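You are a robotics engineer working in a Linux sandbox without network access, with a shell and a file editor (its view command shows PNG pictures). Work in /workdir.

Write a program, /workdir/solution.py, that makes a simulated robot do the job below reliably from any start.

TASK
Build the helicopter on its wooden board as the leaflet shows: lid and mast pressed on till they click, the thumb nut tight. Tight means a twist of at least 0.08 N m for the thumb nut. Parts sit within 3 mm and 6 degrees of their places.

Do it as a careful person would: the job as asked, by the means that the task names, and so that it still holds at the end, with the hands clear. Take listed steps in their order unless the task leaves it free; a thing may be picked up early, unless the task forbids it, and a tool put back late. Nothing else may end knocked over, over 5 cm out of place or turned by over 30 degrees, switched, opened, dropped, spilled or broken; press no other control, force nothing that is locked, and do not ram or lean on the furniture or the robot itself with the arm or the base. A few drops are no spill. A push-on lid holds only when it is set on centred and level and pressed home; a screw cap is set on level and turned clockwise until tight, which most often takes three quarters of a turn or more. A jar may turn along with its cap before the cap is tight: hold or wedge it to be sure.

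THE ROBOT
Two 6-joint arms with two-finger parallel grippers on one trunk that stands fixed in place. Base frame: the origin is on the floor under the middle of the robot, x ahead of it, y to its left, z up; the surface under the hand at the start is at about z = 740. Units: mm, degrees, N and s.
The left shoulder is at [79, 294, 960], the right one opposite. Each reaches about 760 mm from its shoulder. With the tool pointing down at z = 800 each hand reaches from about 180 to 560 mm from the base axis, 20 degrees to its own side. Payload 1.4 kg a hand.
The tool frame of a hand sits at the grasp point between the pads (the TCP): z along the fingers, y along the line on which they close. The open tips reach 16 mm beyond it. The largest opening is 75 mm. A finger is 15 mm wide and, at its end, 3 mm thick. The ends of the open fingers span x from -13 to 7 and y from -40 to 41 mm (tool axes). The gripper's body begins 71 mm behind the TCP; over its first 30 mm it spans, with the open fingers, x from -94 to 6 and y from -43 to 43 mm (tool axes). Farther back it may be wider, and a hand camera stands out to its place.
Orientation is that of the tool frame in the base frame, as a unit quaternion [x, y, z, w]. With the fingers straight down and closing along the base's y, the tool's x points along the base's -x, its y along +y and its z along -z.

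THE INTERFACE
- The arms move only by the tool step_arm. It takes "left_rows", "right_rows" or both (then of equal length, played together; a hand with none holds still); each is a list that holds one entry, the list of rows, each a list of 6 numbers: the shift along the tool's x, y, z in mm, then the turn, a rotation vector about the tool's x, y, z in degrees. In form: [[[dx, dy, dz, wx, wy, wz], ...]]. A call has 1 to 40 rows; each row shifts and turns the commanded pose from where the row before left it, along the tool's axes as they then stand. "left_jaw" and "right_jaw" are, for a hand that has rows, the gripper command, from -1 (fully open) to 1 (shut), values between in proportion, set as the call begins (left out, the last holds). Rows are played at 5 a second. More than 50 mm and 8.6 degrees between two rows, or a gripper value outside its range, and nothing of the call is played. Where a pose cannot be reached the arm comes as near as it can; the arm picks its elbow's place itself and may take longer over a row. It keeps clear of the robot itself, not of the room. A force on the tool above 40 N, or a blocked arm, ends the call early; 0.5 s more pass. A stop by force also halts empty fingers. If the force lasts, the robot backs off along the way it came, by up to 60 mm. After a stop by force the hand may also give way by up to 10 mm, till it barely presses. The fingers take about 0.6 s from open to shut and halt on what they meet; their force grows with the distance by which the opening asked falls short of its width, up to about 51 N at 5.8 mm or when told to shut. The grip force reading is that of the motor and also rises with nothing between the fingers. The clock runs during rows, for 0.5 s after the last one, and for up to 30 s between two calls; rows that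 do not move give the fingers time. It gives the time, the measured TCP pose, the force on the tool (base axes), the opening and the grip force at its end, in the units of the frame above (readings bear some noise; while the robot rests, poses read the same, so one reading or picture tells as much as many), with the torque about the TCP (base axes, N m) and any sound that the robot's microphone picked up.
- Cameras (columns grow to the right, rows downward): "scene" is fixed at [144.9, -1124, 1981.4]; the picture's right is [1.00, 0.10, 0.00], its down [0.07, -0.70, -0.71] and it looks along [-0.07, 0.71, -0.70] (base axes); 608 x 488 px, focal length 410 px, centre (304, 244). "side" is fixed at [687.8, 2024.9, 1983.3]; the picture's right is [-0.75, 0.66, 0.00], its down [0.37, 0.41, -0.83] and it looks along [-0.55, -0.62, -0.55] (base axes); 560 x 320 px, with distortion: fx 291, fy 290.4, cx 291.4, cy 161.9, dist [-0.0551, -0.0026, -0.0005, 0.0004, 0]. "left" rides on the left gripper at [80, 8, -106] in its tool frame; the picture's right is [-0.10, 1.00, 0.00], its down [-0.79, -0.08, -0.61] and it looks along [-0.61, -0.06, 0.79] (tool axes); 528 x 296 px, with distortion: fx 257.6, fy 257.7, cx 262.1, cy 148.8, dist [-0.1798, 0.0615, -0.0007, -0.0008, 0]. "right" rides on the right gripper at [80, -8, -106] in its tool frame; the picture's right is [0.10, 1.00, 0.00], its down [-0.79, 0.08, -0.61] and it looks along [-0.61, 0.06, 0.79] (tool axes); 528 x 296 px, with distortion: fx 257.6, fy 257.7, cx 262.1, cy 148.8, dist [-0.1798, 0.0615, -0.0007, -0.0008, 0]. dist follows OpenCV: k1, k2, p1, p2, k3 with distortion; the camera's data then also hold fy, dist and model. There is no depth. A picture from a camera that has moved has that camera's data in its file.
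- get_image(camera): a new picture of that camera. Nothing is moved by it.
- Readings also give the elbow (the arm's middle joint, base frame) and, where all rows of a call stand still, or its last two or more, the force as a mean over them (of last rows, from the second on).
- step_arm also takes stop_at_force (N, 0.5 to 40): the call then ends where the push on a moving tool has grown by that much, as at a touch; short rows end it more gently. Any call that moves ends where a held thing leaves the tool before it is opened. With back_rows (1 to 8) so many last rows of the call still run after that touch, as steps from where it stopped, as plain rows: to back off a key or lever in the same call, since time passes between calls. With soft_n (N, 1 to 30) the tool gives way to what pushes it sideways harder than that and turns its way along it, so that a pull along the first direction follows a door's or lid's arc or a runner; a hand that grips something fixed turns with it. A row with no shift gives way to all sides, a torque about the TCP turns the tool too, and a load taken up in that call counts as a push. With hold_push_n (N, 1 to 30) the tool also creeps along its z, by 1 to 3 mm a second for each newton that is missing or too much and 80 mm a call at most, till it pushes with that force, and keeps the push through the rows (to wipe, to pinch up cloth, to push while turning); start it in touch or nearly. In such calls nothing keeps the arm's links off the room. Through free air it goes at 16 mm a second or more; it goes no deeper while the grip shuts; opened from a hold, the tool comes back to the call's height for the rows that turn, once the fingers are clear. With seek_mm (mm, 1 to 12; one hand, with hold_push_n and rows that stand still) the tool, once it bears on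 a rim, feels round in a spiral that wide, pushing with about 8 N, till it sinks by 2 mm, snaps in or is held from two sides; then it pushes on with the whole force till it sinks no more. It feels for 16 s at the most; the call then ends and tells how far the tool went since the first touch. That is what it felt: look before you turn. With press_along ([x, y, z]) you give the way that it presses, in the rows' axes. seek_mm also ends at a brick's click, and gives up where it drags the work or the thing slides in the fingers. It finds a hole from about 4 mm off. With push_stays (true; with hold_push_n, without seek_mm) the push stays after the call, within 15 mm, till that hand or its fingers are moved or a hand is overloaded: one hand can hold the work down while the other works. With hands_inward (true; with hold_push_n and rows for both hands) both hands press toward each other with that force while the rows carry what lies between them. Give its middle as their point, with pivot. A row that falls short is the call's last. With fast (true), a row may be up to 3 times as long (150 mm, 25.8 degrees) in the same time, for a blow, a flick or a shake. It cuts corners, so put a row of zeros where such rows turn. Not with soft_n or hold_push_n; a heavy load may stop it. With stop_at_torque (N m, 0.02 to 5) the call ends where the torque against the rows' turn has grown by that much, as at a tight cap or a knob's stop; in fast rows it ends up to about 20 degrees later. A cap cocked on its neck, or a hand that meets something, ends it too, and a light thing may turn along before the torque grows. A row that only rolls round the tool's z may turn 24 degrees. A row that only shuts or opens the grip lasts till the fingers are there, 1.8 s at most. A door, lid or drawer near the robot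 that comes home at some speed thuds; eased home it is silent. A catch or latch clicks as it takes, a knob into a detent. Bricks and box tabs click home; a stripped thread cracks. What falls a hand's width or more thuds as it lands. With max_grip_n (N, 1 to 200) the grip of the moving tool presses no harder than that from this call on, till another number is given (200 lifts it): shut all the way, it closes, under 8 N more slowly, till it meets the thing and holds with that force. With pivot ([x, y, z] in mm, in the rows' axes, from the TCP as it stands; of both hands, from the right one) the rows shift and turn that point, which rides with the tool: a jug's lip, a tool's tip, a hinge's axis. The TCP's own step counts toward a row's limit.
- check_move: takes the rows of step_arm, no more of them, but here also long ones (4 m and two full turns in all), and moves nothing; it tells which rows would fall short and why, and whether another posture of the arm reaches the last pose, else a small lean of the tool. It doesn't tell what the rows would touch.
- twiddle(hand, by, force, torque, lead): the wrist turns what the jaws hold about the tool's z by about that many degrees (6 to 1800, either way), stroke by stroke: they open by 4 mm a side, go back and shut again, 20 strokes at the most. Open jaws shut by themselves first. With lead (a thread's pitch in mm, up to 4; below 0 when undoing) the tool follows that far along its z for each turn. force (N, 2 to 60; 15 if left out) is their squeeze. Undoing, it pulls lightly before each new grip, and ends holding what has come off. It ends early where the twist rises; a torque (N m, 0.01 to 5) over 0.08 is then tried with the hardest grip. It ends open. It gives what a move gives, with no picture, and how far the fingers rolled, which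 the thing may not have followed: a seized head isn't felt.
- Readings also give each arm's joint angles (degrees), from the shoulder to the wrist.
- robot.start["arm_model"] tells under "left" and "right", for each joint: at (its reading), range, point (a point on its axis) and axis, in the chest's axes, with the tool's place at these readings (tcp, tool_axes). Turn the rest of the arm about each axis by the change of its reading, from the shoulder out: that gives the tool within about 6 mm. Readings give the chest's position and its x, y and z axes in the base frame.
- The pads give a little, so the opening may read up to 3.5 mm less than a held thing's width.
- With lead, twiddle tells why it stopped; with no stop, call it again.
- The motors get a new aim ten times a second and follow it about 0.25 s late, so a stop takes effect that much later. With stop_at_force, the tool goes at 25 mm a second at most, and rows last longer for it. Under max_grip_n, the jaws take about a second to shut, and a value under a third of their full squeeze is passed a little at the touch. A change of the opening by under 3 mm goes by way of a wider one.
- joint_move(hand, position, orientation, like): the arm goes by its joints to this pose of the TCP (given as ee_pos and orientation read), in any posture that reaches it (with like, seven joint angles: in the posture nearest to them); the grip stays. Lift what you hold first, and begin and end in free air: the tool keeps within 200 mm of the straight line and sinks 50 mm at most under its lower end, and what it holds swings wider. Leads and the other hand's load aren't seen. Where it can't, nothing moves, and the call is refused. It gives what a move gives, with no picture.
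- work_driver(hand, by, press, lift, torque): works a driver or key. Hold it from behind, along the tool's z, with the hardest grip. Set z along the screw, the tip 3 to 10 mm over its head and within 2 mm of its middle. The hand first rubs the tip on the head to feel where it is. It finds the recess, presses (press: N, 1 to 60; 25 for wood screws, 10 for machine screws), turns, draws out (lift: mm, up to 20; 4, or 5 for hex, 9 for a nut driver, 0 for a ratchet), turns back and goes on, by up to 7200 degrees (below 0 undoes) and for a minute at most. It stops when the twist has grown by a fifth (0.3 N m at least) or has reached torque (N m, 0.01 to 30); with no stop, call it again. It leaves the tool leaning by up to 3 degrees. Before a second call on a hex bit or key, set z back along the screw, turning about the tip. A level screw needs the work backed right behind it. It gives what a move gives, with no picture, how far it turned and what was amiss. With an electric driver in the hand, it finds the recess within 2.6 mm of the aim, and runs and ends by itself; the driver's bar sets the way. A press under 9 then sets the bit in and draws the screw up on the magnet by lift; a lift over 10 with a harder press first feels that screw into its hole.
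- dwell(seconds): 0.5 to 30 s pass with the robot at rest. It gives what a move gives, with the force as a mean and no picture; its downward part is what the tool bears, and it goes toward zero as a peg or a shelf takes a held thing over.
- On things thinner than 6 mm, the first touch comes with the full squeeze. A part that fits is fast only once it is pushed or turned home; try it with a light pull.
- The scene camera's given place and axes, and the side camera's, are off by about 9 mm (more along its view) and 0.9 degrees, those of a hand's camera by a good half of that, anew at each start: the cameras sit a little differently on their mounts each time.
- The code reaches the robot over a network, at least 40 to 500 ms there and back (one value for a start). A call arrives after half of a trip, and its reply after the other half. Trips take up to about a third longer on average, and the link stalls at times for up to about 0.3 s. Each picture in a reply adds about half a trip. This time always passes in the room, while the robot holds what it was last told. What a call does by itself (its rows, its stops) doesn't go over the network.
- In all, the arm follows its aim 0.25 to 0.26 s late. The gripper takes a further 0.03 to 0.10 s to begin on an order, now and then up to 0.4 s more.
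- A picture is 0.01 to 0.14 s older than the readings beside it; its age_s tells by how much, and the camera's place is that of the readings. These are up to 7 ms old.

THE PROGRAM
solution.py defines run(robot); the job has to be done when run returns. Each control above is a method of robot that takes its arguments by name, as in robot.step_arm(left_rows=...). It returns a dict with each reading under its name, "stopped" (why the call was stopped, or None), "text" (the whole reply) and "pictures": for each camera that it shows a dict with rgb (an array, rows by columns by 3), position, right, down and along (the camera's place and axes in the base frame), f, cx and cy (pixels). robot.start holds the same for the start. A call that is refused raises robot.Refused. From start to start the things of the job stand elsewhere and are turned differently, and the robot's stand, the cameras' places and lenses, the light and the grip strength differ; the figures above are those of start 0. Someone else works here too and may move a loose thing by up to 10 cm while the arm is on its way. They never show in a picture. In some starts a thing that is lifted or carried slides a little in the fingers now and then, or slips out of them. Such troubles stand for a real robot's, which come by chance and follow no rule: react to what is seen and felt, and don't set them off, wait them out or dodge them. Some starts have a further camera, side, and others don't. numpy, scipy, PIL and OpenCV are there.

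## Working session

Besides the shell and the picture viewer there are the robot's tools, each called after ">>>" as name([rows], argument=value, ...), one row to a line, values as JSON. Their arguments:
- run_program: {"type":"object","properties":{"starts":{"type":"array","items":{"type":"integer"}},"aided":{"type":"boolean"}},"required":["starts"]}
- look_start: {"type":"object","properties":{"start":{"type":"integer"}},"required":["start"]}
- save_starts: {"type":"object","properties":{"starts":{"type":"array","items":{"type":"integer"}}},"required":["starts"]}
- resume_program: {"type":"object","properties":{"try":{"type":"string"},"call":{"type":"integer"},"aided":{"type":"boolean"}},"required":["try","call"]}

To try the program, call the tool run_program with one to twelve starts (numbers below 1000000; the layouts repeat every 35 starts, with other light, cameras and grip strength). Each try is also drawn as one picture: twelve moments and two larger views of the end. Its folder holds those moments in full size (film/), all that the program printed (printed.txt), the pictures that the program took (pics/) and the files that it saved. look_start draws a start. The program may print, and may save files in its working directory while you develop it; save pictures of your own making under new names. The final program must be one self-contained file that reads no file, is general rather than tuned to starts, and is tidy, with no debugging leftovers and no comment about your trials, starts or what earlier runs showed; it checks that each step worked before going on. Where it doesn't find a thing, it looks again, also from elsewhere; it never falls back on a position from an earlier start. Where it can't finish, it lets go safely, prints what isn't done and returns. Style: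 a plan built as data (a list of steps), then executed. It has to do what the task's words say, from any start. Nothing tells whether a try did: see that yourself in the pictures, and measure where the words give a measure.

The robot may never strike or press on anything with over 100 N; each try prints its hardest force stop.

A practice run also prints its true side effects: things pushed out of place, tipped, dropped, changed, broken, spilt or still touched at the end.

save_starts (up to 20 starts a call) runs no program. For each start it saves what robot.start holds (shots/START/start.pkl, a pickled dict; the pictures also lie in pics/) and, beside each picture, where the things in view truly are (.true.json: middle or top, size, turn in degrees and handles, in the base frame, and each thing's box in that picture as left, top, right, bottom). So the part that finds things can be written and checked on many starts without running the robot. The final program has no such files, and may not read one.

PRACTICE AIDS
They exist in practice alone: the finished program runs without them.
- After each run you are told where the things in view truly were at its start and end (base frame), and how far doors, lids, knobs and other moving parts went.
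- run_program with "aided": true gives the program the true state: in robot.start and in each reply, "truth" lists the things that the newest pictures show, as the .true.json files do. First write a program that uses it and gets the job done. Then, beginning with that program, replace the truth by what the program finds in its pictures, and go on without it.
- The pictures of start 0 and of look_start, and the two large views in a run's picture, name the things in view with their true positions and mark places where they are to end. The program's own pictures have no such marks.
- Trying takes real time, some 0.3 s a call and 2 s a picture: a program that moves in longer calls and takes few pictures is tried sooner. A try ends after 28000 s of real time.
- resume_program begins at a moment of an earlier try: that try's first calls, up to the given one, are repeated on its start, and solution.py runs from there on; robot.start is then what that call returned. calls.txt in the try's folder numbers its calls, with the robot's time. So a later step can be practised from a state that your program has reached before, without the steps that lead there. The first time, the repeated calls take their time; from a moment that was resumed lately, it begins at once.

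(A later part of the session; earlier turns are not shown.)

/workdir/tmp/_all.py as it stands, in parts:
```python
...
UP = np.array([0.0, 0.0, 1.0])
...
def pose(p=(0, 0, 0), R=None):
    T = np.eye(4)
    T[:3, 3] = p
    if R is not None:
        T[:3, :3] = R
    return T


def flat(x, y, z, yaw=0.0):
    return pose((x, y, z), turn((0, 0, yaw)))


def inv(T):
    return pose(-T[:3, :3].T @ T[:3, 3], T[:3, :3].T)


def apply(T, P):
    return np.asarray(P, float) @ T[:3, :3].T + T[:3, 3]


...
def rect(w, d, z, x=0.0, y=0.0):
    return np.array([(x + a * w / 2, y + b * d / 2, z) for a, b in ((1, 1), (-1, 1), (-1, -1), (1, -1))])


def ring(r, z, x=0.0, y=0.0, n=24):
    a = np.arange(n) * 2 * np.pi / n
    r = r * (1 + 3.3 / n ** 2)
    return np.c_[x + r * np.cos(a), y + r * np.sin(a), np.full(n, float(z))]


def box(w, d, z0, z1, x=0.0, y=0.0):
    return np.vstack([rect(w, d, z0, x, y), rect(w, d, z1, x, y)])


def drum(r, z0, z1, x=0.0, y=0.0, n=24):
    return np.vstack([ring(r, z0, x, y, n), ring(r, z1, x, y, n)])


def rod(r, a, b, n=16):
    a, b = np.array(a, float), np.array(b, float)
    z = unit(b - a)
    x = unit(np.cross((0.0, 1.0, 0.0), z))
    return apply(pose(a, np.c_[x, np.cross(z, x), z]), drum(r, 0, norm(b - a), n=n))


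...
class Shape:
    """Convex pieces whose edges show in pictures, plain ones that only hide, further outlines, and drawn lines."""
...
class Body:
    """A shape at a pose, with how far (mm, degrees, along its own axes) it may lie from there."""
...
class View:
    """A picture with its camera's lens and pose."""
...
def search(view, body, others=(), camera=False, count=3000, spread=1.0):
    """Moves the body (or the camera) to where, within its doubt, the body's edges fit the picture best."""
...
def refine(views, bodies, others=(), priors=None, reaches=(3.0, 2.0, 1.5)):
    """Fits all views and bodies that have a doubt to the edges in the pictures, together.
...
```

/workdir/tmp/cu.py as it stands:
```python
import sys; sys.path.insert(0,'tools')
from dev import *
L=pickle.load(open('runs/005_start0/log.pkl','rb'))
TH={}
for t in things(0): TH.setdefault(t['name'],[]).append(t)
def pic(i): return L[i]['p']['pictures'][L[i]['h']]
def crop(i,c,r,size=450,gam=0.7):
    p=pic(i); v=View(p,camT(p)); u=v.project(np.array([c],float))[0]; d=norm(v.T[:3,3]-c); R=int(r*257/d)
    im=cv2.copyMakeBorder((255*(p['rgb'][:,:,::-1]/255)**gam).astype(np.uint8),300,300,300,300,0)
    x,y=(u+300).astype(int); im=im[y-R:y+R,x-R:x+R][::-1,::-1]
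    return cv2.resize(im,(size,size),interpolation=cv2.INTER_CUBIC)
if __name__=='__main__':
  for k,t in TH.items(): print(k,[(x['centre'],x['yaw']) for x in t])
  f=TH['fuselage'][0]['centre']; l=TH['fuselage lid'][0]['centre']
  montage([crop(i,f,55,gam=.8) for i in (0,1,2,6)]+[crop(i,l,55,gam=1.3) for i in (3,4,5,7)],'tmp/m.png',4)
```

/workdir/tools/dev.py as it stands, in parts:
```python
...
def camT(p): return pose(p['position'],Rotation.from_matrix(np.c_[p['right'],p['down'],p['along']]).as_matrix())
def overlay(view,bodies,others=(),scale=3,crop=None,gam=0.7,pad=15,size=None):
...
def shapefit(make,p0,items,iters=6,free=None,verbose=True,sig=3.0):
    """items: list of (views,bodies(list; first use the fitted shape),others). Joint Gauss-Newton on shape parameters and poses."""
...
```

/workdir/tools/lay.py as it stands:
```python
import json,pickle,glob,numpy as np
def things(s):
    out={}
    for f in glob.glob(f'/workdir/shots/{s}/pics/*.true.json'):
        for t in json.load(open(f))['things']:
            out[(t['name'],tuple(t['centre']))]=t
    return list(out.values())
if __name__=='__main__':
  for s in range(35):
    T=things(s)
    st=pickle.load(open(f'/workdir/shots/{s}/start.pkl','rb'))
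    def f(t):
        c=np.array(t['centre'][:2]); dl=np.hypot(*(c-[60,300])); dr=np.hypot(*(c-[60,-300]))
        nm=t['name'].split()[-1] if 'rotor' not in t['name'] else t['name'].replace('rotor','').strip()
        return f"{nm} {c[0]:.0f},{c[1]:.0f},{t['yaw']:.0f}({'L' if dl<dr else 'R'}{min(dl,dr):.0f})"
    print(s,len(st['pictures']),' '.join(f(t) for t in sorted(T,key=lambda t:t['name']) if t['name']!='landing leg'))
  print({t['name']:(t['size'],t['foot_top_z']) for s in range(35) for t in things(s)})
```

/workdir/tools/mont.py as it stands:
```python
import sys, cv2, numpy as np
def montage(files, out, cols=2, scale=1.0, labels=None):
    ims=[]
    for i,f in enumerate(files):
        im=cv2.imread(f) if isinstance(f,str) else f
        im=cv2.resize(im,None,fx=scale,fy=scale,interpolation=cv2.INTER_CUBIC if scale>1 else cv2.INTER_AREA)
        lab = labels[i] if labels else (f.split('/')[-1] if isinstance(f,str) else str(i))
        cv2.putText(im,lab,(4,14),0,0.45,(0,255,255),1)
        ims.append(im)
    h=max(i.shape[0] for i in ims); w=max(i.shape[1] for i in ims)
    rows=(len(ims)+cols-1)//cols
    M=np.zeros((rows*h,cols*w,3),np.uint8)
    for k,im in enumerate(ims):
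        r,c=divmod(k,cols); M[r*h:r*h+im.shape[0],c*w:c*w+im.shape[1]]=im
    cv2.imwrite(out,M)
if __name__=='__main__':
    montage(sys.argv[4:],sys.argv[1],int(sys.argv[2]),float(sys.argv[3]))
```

View /workdir/tmp/m.png

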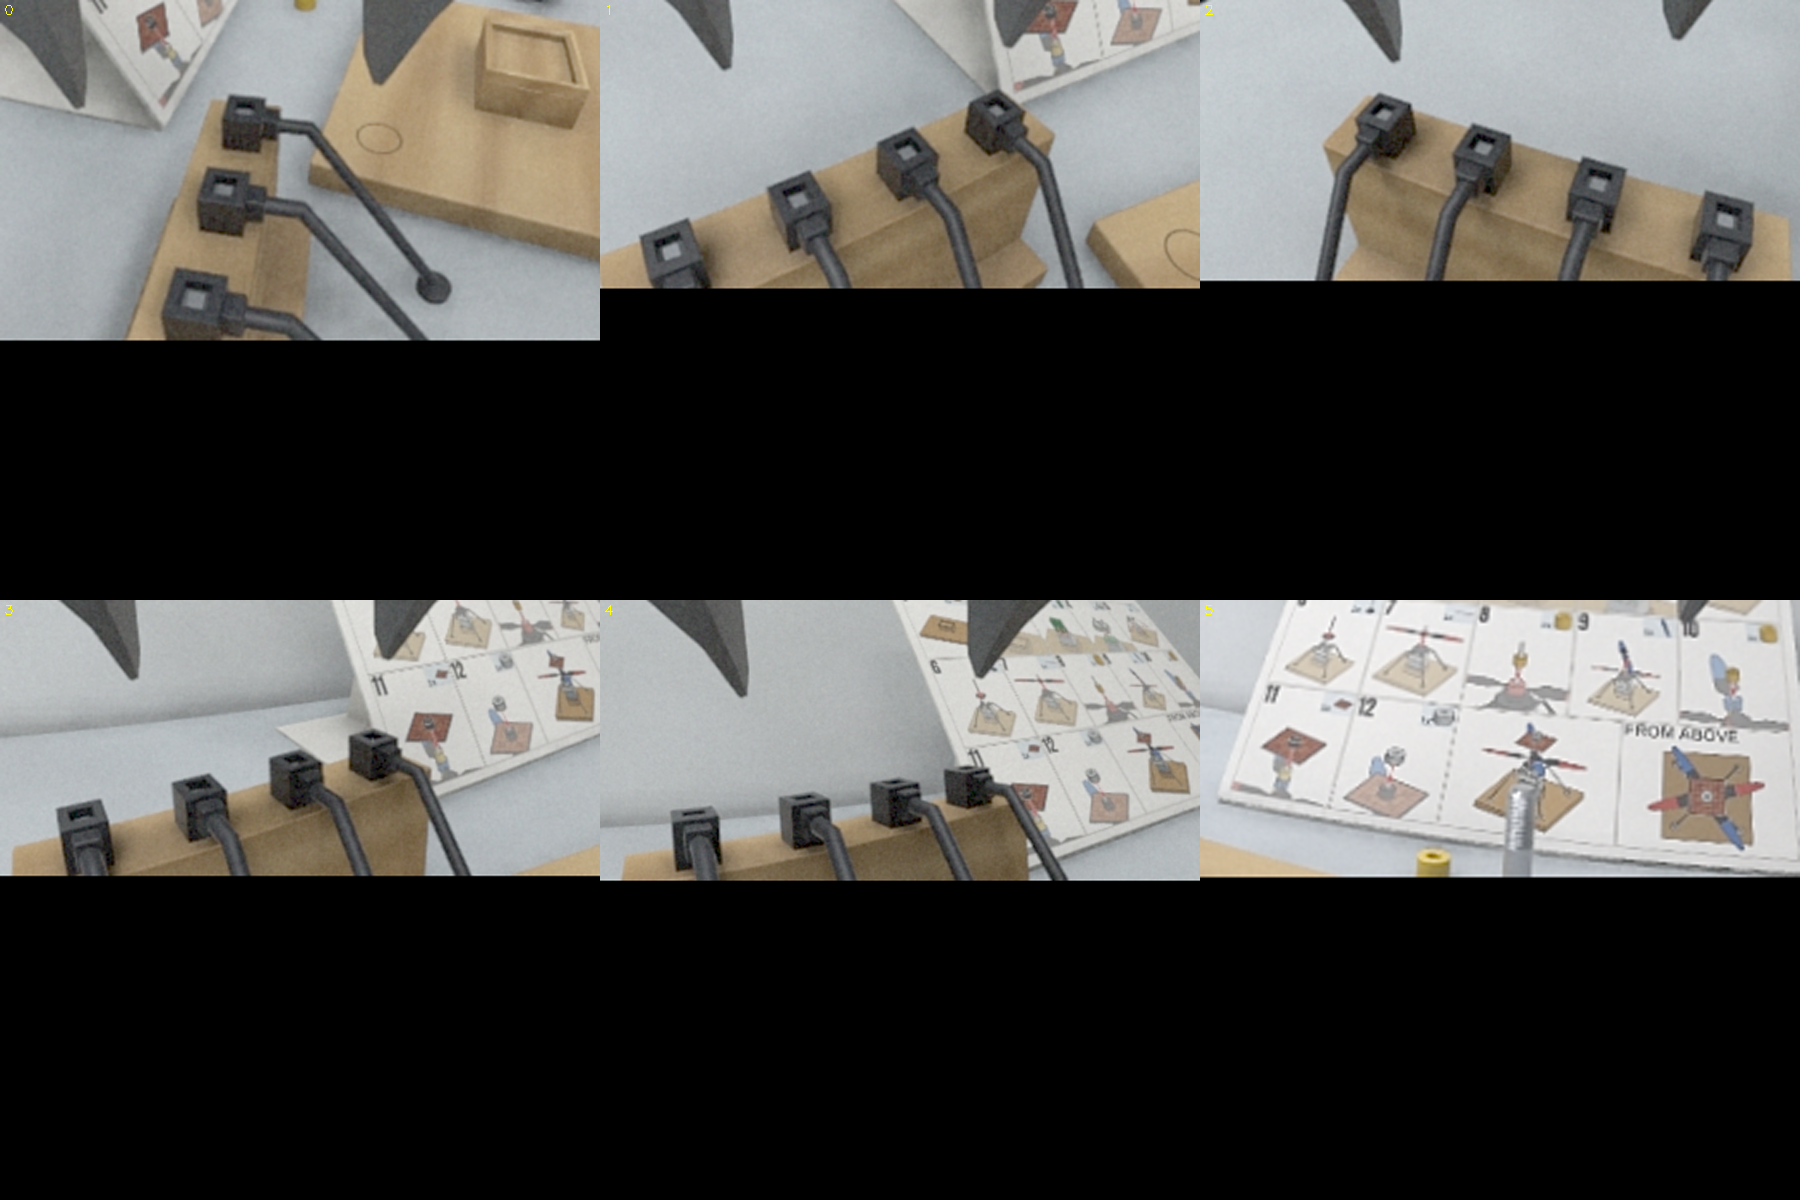

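View /workdir/tmp/m2.png

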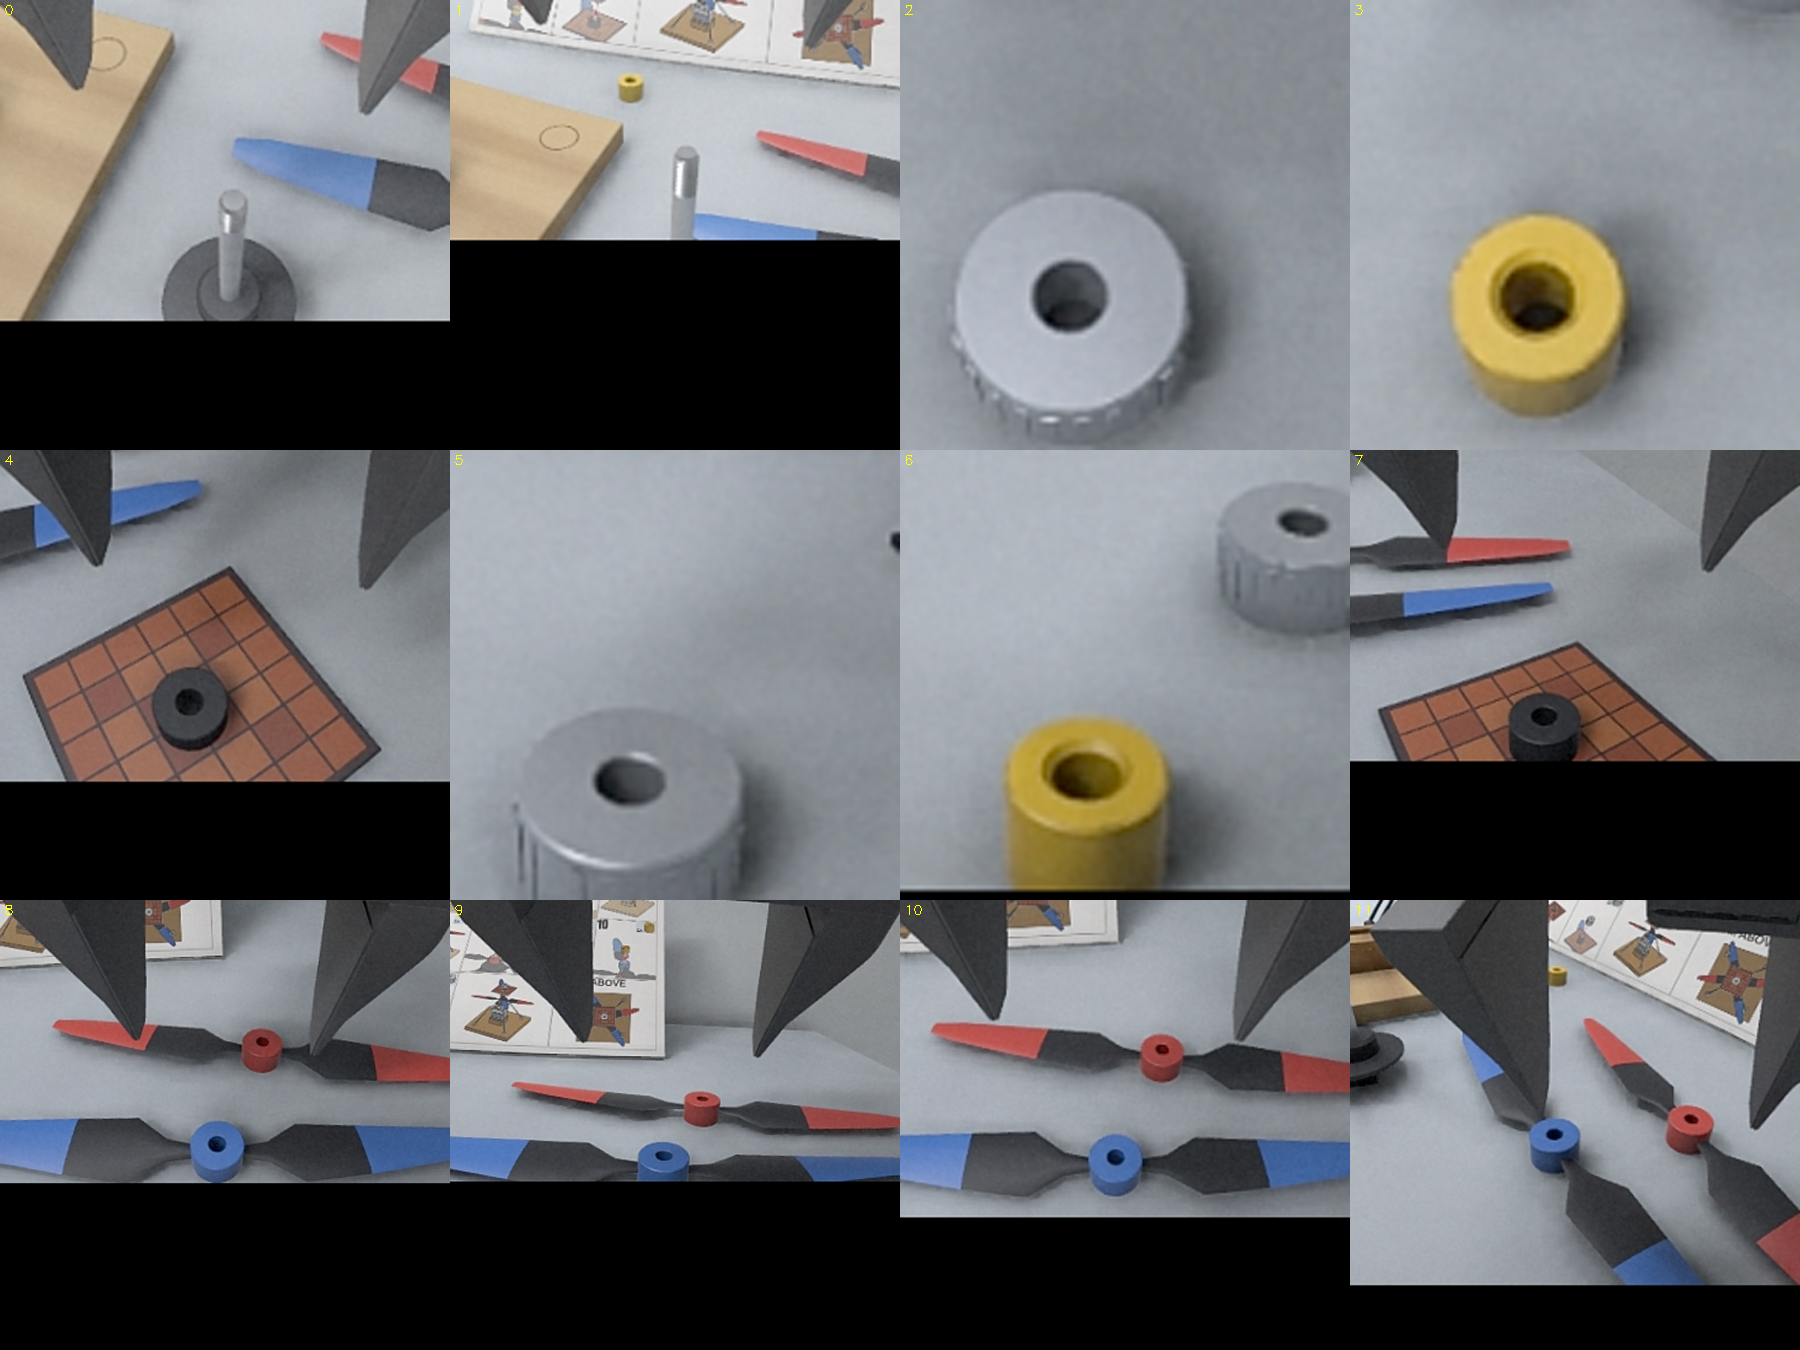

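```bash
cd /workdir; cat > tmp/shapes.py <<'EOF'
import sys; sys.path.insert(0,'/workdir/tmp')
from cu import *
import inspect
def defaults(f): return {k:v.default for k,v in inspect.signature(f).parameters.items()}
FINGER=np.array([(16.4,-5.2,0,2.5),(2.5,-20.8,.5,5.1),(-9.8,-30.8,1.05,7.4),(-27.5,-45,1.7,14.9),(-39.5,-55,2.1,20),(-51.5,-80,2.4,24.7),(-58,-86,3.1,24.7)])
def cover(w):
    so=[]
    for s in (1,-1):
        sl=[np.array([(5.5,s*(i+w/2),z),(5.5,s*(o+w/2),z),(f,s*(o+w/2),z),(f,s*(i+w/2),z)]) for z,f,i,o in FINGER]
        so+=[np.vstack(sl[:3]),np.vstack(sl[2:])]
    return Shape([],so+[box(92,w+50,-100,-58,-40)])
COV=cover(75)
FP=pickle.load(open('tmp/fing.pkl','rb'))[1]
rd=lambda r,h: pose(r[h+'_ee_pos'],Rotation.from_quat(r[h+'_orientation']).as_matrix())
def mkview(p,ee,sigma=(10,10,10,3,3,3)):
    v=View(p,camT(p),sigma); v.covers=[(COV,inv(camT(p))@ee,5)]; return v
def fuselage(h=38.,a=50.,b=40.,top=43.,c=44.,d=34.,t=2.,dz=43.,floor=3.):
    walls=[box((a-c)/2,b,h,top,s*(a+c)/4) for s in (1,-1)]+[box(a,(b-d)/2,h,top,0,s*(b+d)/4) for s in (1,-1)]
    lines=[(rect(a,b,top),UP),(rect(c,d,top),UP),(rect(a,b,h),UP)]+[(np.array([(x,-d/2,dz),(x,d/2,dz)]),UP) for x in (t/2,-t/2)]
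    return Shape([box(56,46,0,h)],walls+[box(t,d,h,dz)],lines)
def peg(s,z0,z1,z2,T,tip=3): return apply(T,np.vstack([box(s,s,z0,z1),rect(tip,tip,z2)]))
def lid(h=22.,s=6.4,r=24.4,z1=33.,sc=8.,zc=31.):
    pegs=[apply(flat(0,0,0,45+90*k)@flat(r,0,0),box(s,s,h,z1)) for k in range(4)]
    return Shape([box(56,46,0,h),box(sc,sc,h,zc)]+pegs)
def cell(): return Shape([box(19,32,0,50)])
def leg_solids(hole=7.5,nw=10.,nl=13.,nz0=86.,nz1=96.,r=3.,bx=25.,bz=91.,fx=87.,fz=4.,fh=4.,fr=8.,sw=16.):
    return [box(sw,sw,82,98),box(nl-8,nw,nz0,nz1,(nl+8)/2),rod(r,(nl,0,bz),(bx,0,bz)),rod(r,(bx,0,bz),(fx,0,fz)),drum(fr,0,fh,87)],[rect(hole,hole,98)]
def rack(hole=7.5,nw=10.,nl=13.,nz0=86.,nz1=96.,r=3.,bx=25.,bz=91.,fx=87.,fz=4.,fh=4.,fr=8.,sw=16.,pitch=38.,uw=24.,ux=0.,bh=10.,bxx=-5.,L=160.):
    so,li=leg_solids(hole,nw,nl,nz0,nz1,r,bx,bz,fx,fz,fh,fr,sw); ys=[(k-1.5)*pitch for k in range(4)]
    return Shape([s+(0,y,0) for y in ys for s in so]+[box(uw,L,bh,82,ux),box(70,160,0,bh,bxx)],[],[(l+(0,y,0),UP) for y in ys for l in li])
def mast(s=22.,f0=16.,f1=19.,br=14.,b1=28.,r=4.,top=123.):
    return Shape([box(s,s,0,f0),drum(29,f0,f1,n=36),drum(br,f1,b1),drum(r,b1,top,n=16)])
def nut(r=13.6,h=14.,hole=4.4): return Shape([drum(r,0,h)],[],[(ring(hole,h),UP)])
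def spacer(r=10.,h=16.,hole=4.6): return Shape([drum(r,0,h)],[],[(ring(hole,h),UP)])
def panel(t=2.,r=12.,hole=4.6,g=86.): return Shape([box(90,90,0,t),drum(r,t,16)],[],[(ring(hole,16),UP),(rect(g,g,t),UP)])
def rotor_(sg,r=12.,hole=4.6,z=8.,x1=21.,w1=3.,x2=42.,w2=17.,x3=75.,w3=14.,w4=5.,p2=.2,p3=.2,p4=.1,c2=0.,c3=0.,c4=0.,w0=3.):
    secs=[(r-.5,w0,0,0),(x1,w1,0,0),(x2,w2,p2,c2),(x3,w3,p3,c3),(150,w4,p4,c4)]
    S=[np.array([(x,c+w,z+sg*p*w),(x,c-w,z-sg*p*w)]) for x,w,p,c in secs]; lines=[];pl=[]
    for T in (np.eye(4),flat(0,0,0,180)):
        Q=[apply(T,s) for s in S]
        for a,b in zip(Q,Q[1:]):
            lines+=[(np.array([a[k],b[k]]),UP) for k in (0,1)]; pl.append(np.vstack([a-(0,0,.2),b-(0,0,.2),a-(0,0,1.5),b-(0,0,1.5)]))
        lines+=[(Q[3],UP),(Q[4],UP)]
    return Shape([drum(r,0,16)],pl,lines+[(ring(hole,16),UP)])
def fit(make,name,T,idx,free=None,p0=None,show=True,iters=8,gam=.7,extra=()):
    p0=p0 or defaults(make); S=make(**p0); items=[]
    for i in idx:
        v=mkview(pic(i),rd(L[i]['r'],L[i]['h'])); b=Body(S,T); b.fit=True; v.home=v.T.copy()
        oth=[Body(s,t) for s,t in extra]
        search(v,b,camera=True,count=20000); search(v,b,camera=True,spread=.25); v.maps={}
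        items.append(([v],[b]+oth,[]))
    print(name,end=': ')
    p=shapefit(make,p0,items,iters=iters,free=free) if p0 else [refine(*it) for it in items]
    print('   match',[round(it[1][0].match,2) for it in items])
    return p,[overlay(it[0][0],it[1][:1],crop=True,size=(400,400),gam=gam) for it in items]
def at(name,k=0): t=TH[name][k]; return flat(*t['centre'][:2],740,t['yaw'])
if __name__=='__main__':
    ims=[]
    ims+=fit(fuselage,'fus',at('fuselage'),(0,1,2,6),free=['h','a','b','top','c','d','t','dz'])[1]
    ims+=fit(lid,'lid',at('fuselage lid'),(3,4,5,7),gam=1)[1]
    ims+=fit(rack,'rack',flat(533,195,740,-168)@flat(-43.5,0,0),(8,9,10,11,12),gam=.5)[1][:4]
    montage(ims,'tmp/m.png',4)
EOF
python tmp/shapes.py
```

```text
fus: h=36.22(0.42) a=50.11(0.13) b=40.25(0.13) top=40.56(0.42) c=44.92(0.14) d=34.47(0.12) t=2.50(0.13) dz=40.90(0.44)
   match [np.float64(0.64), np.float64(0.57), np.float64(0.66), np.float64(0.54)]
lid: h=20.91(0.36) s=6.55(0.08) r=22.64(0.07) z1=33.53(0.41) sc=7.50(0.15) zc=32.15(0.47)
   match [np.float64(0.64), np.float64(0.61), np.float64(0.58), np.float64(0.49)]
rack: hole=7.63(0.13) nw=8.33(0.12) nl=13.52(0.10) nz0=86.64(0.17) nz1=96.32(0.09) r=2.79(0.03) bx=24.97(0.14) bz=91.47(0.10) fx=89.10(1.72) fz=5.42(2.29) fh=3.48(1.15) fr=7.58(0.51) sw=14.55(0.07) pitch=39.29(0.14) uw=24.09(0.17) ux=0.83(0.09) bh=13.20(0.56) bxx=-3.31(0.25) L=162.74(0.61)
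   match [np.float64(0.57), np.float64(0.6), np.float64(0.59), np.float64(0.54), np.float64(0.53)]
```

View /workdir/tmp/m.png

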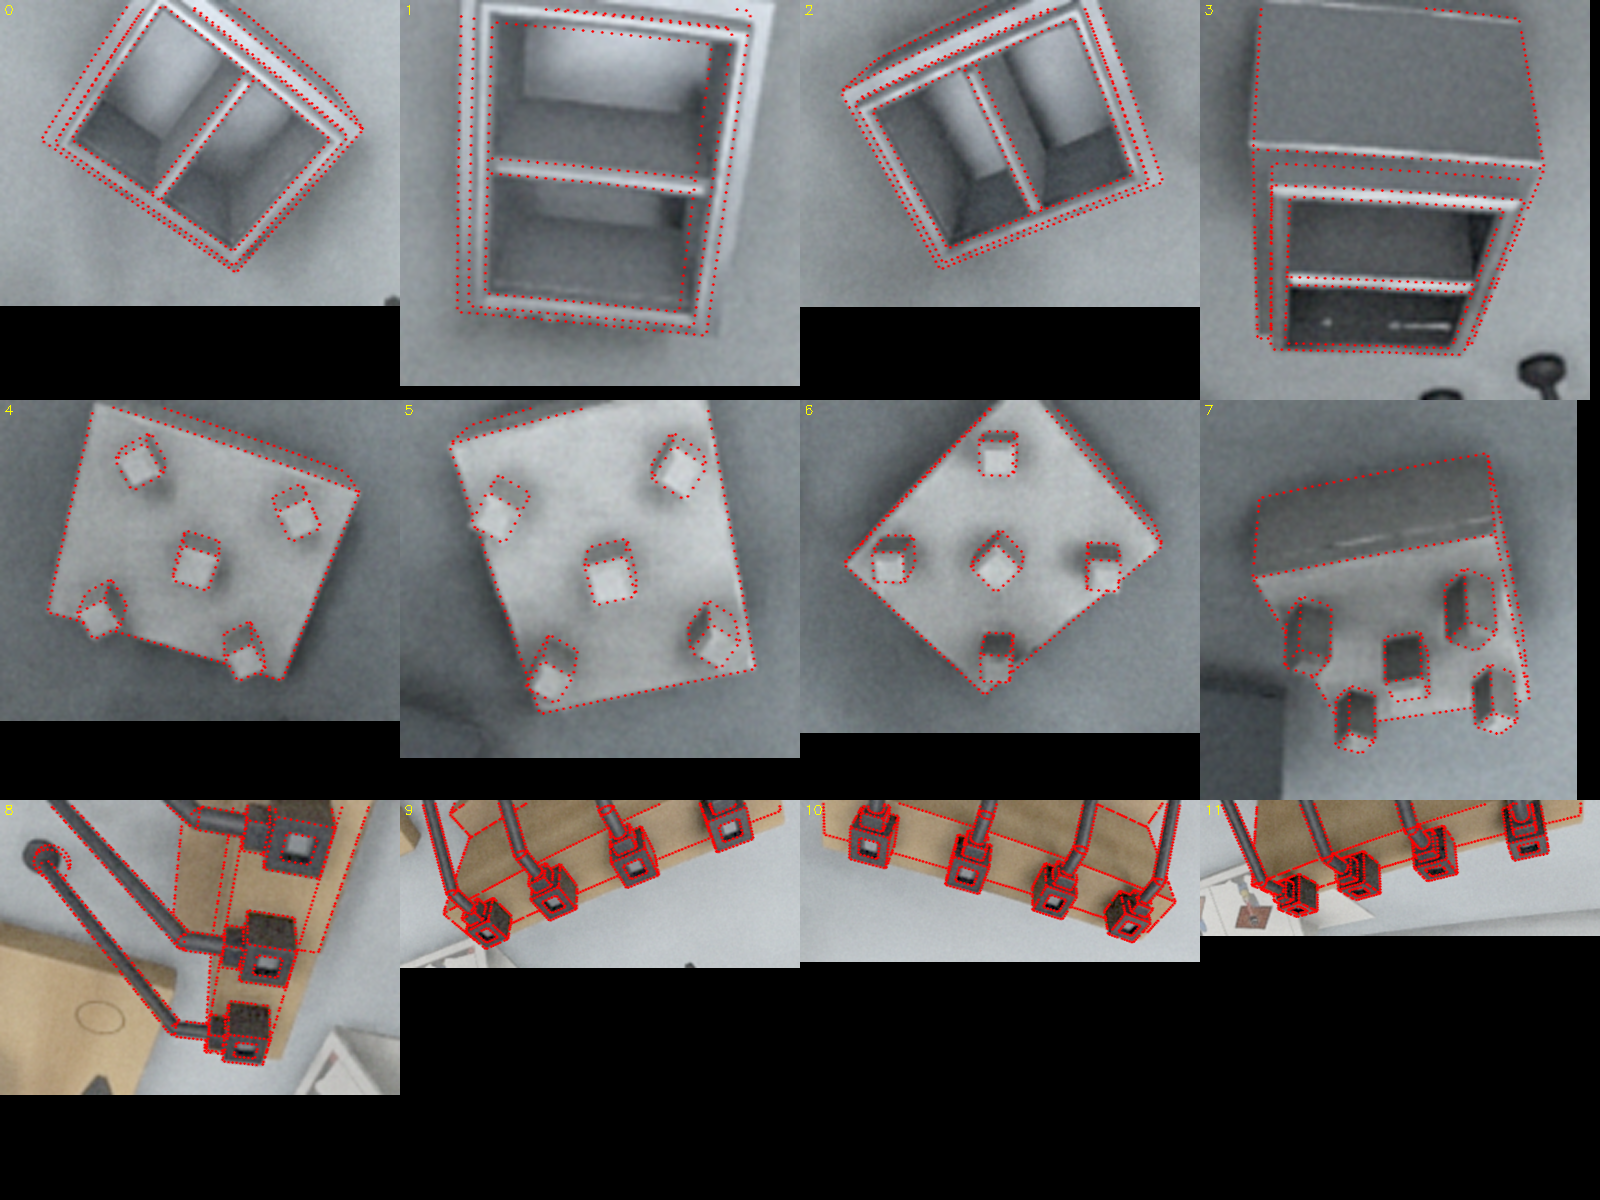

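```bash
cd /workdir; cat > tmp/t1.py <<'EOF'
import sys; sys.path.insert(0,'tmp')
from shapes import *
from functools import partial
ims=[]
ims+=fit(nut,'nut',at('thumb nut'),(25,28),free=['hole'])[1]
ims+=fit(spacer,'spacer',at('mast spacer',1),(26,29),free=['hole'])[1]
ims+=fit(panel,'panel',at('solar panel'),(27,30))[1]
d=defaults(rotor_); d.pop('sg')
for sg in (1,-1):
  a=fit(partial(rotor_,sg),'blue',at('blue rotor'),(31,33,34),p0=d,iters=12)[1]
  b=fit(partial(rotor_,sg),'red',at('red rotor'),(31,32,33,34),p0=d,iters=12)[1]
ims+=fit(mast,'mast',at('rotor mast'),(18,34),gam=.4)[1]
montage(ims+a+b,'tmp/m.png',4)
EOF
python tmp/t1.py; mkdir -p old; cp src/*.py old/; cp tools/dev.py old/dev.py
```

```text
nut: hole=4.30(0.10)
   match [np.float64(0.75), np.float64(0.69)]
spacer: hole=4.30(0.11)
   match [np.float64(0.85), np.float64(0.76)]
panel: t=3.27(0.25) r=11.90(0.07) hole=4.35(0.12) g=83.18(0.14)
   match [np.float64(0.89), np.float64(0.84)]
blue: r=12.68(0.08) hole=4.03(0.12) z=8.64(0.25) x1=25.20(0.62) w1=5.13(0.31) x2=40.32(0.46) w2=15.69(0.21) x3=75.29(0.28) w3=15.20(0.15) w4=5.22(0.15) p2=-0.23(0.09) p3=0.48(0.09) p4=-0.27(0.07) c2=0.65(0.26) c3=-0.02(0.33) c4=2.74(0.65) w0=2.70(0.27)
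   match [np.float64(0.44), np.float64(0.49), np.float64(0.51)]
red: r=12.08(0.11) hole=3.71(0.18) z=8.04(0.16) x1=23.68(0.81) w1=5.27(0.40) x2=43.80(0.79) w2=16.50(0.34) x3=73.67(0.55) w3=12.27(0.19) w4=7.29(0.33) p2=0.29(0.06) p3=1.03(0.08) p4=-0.91(0.08) c2=-0.56(0.46) c3=-0.87(0.46) c4=-0.66(0.92) w0=3.47(0.38)
   match [np.float64(0.36), np.float64(0.39), np.float64(0.39), np.float64(0.41)]
blue: r=12.54(0.08) hole=3.93(0.16) z=7.23(0.28) x1=23.83(0.65) w1=5.02(0.29) x2=39.79(0.65) w2=16.56(0.25) x3=74.44(0.34) w3=14.98(0.15) w4=6.16(0.17) p2=0.62(0.13) p3=-0.55(0.10) p4=0.98(0.10) c2=-0.23(0.33) c3=0.18(0.37) c4=-0.73(0.75) w0=3.45(0.28)
   match [np.float64(0.37), np.float64(0.42), np.float64(0.46)]
red: r=12.30(0.11) hole=3.75(0.20) z=7.67(0.19) x1=23.51(0.89) w1=5.64(0.44) x2=42.22(0.66) w2=20.47(0.38) x3=73.88(0.39) w3=12.37(0.22) w4=7.66(0.31) p2=0.29(0.11) p3=-0.80(0.06) p4=0.53(0.07) c2=0.51(0.43) c3=-2.55(0.51) c4=-0.46(0.96) w0=3.45(0.40)
   match [np.float64(0.38), np.float64(0.17), np.float64(0.43), np.float64(0.4)]
mast: s=21.12(0.79) f0=16.22(0.54) f1=19.14(0.49) br=13.88(0.17) b1=29.83(0.58) r=3.90(0.07) top=124.63(1.03)
   match [np.float64(0.72), np.float64(0.72)]
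```

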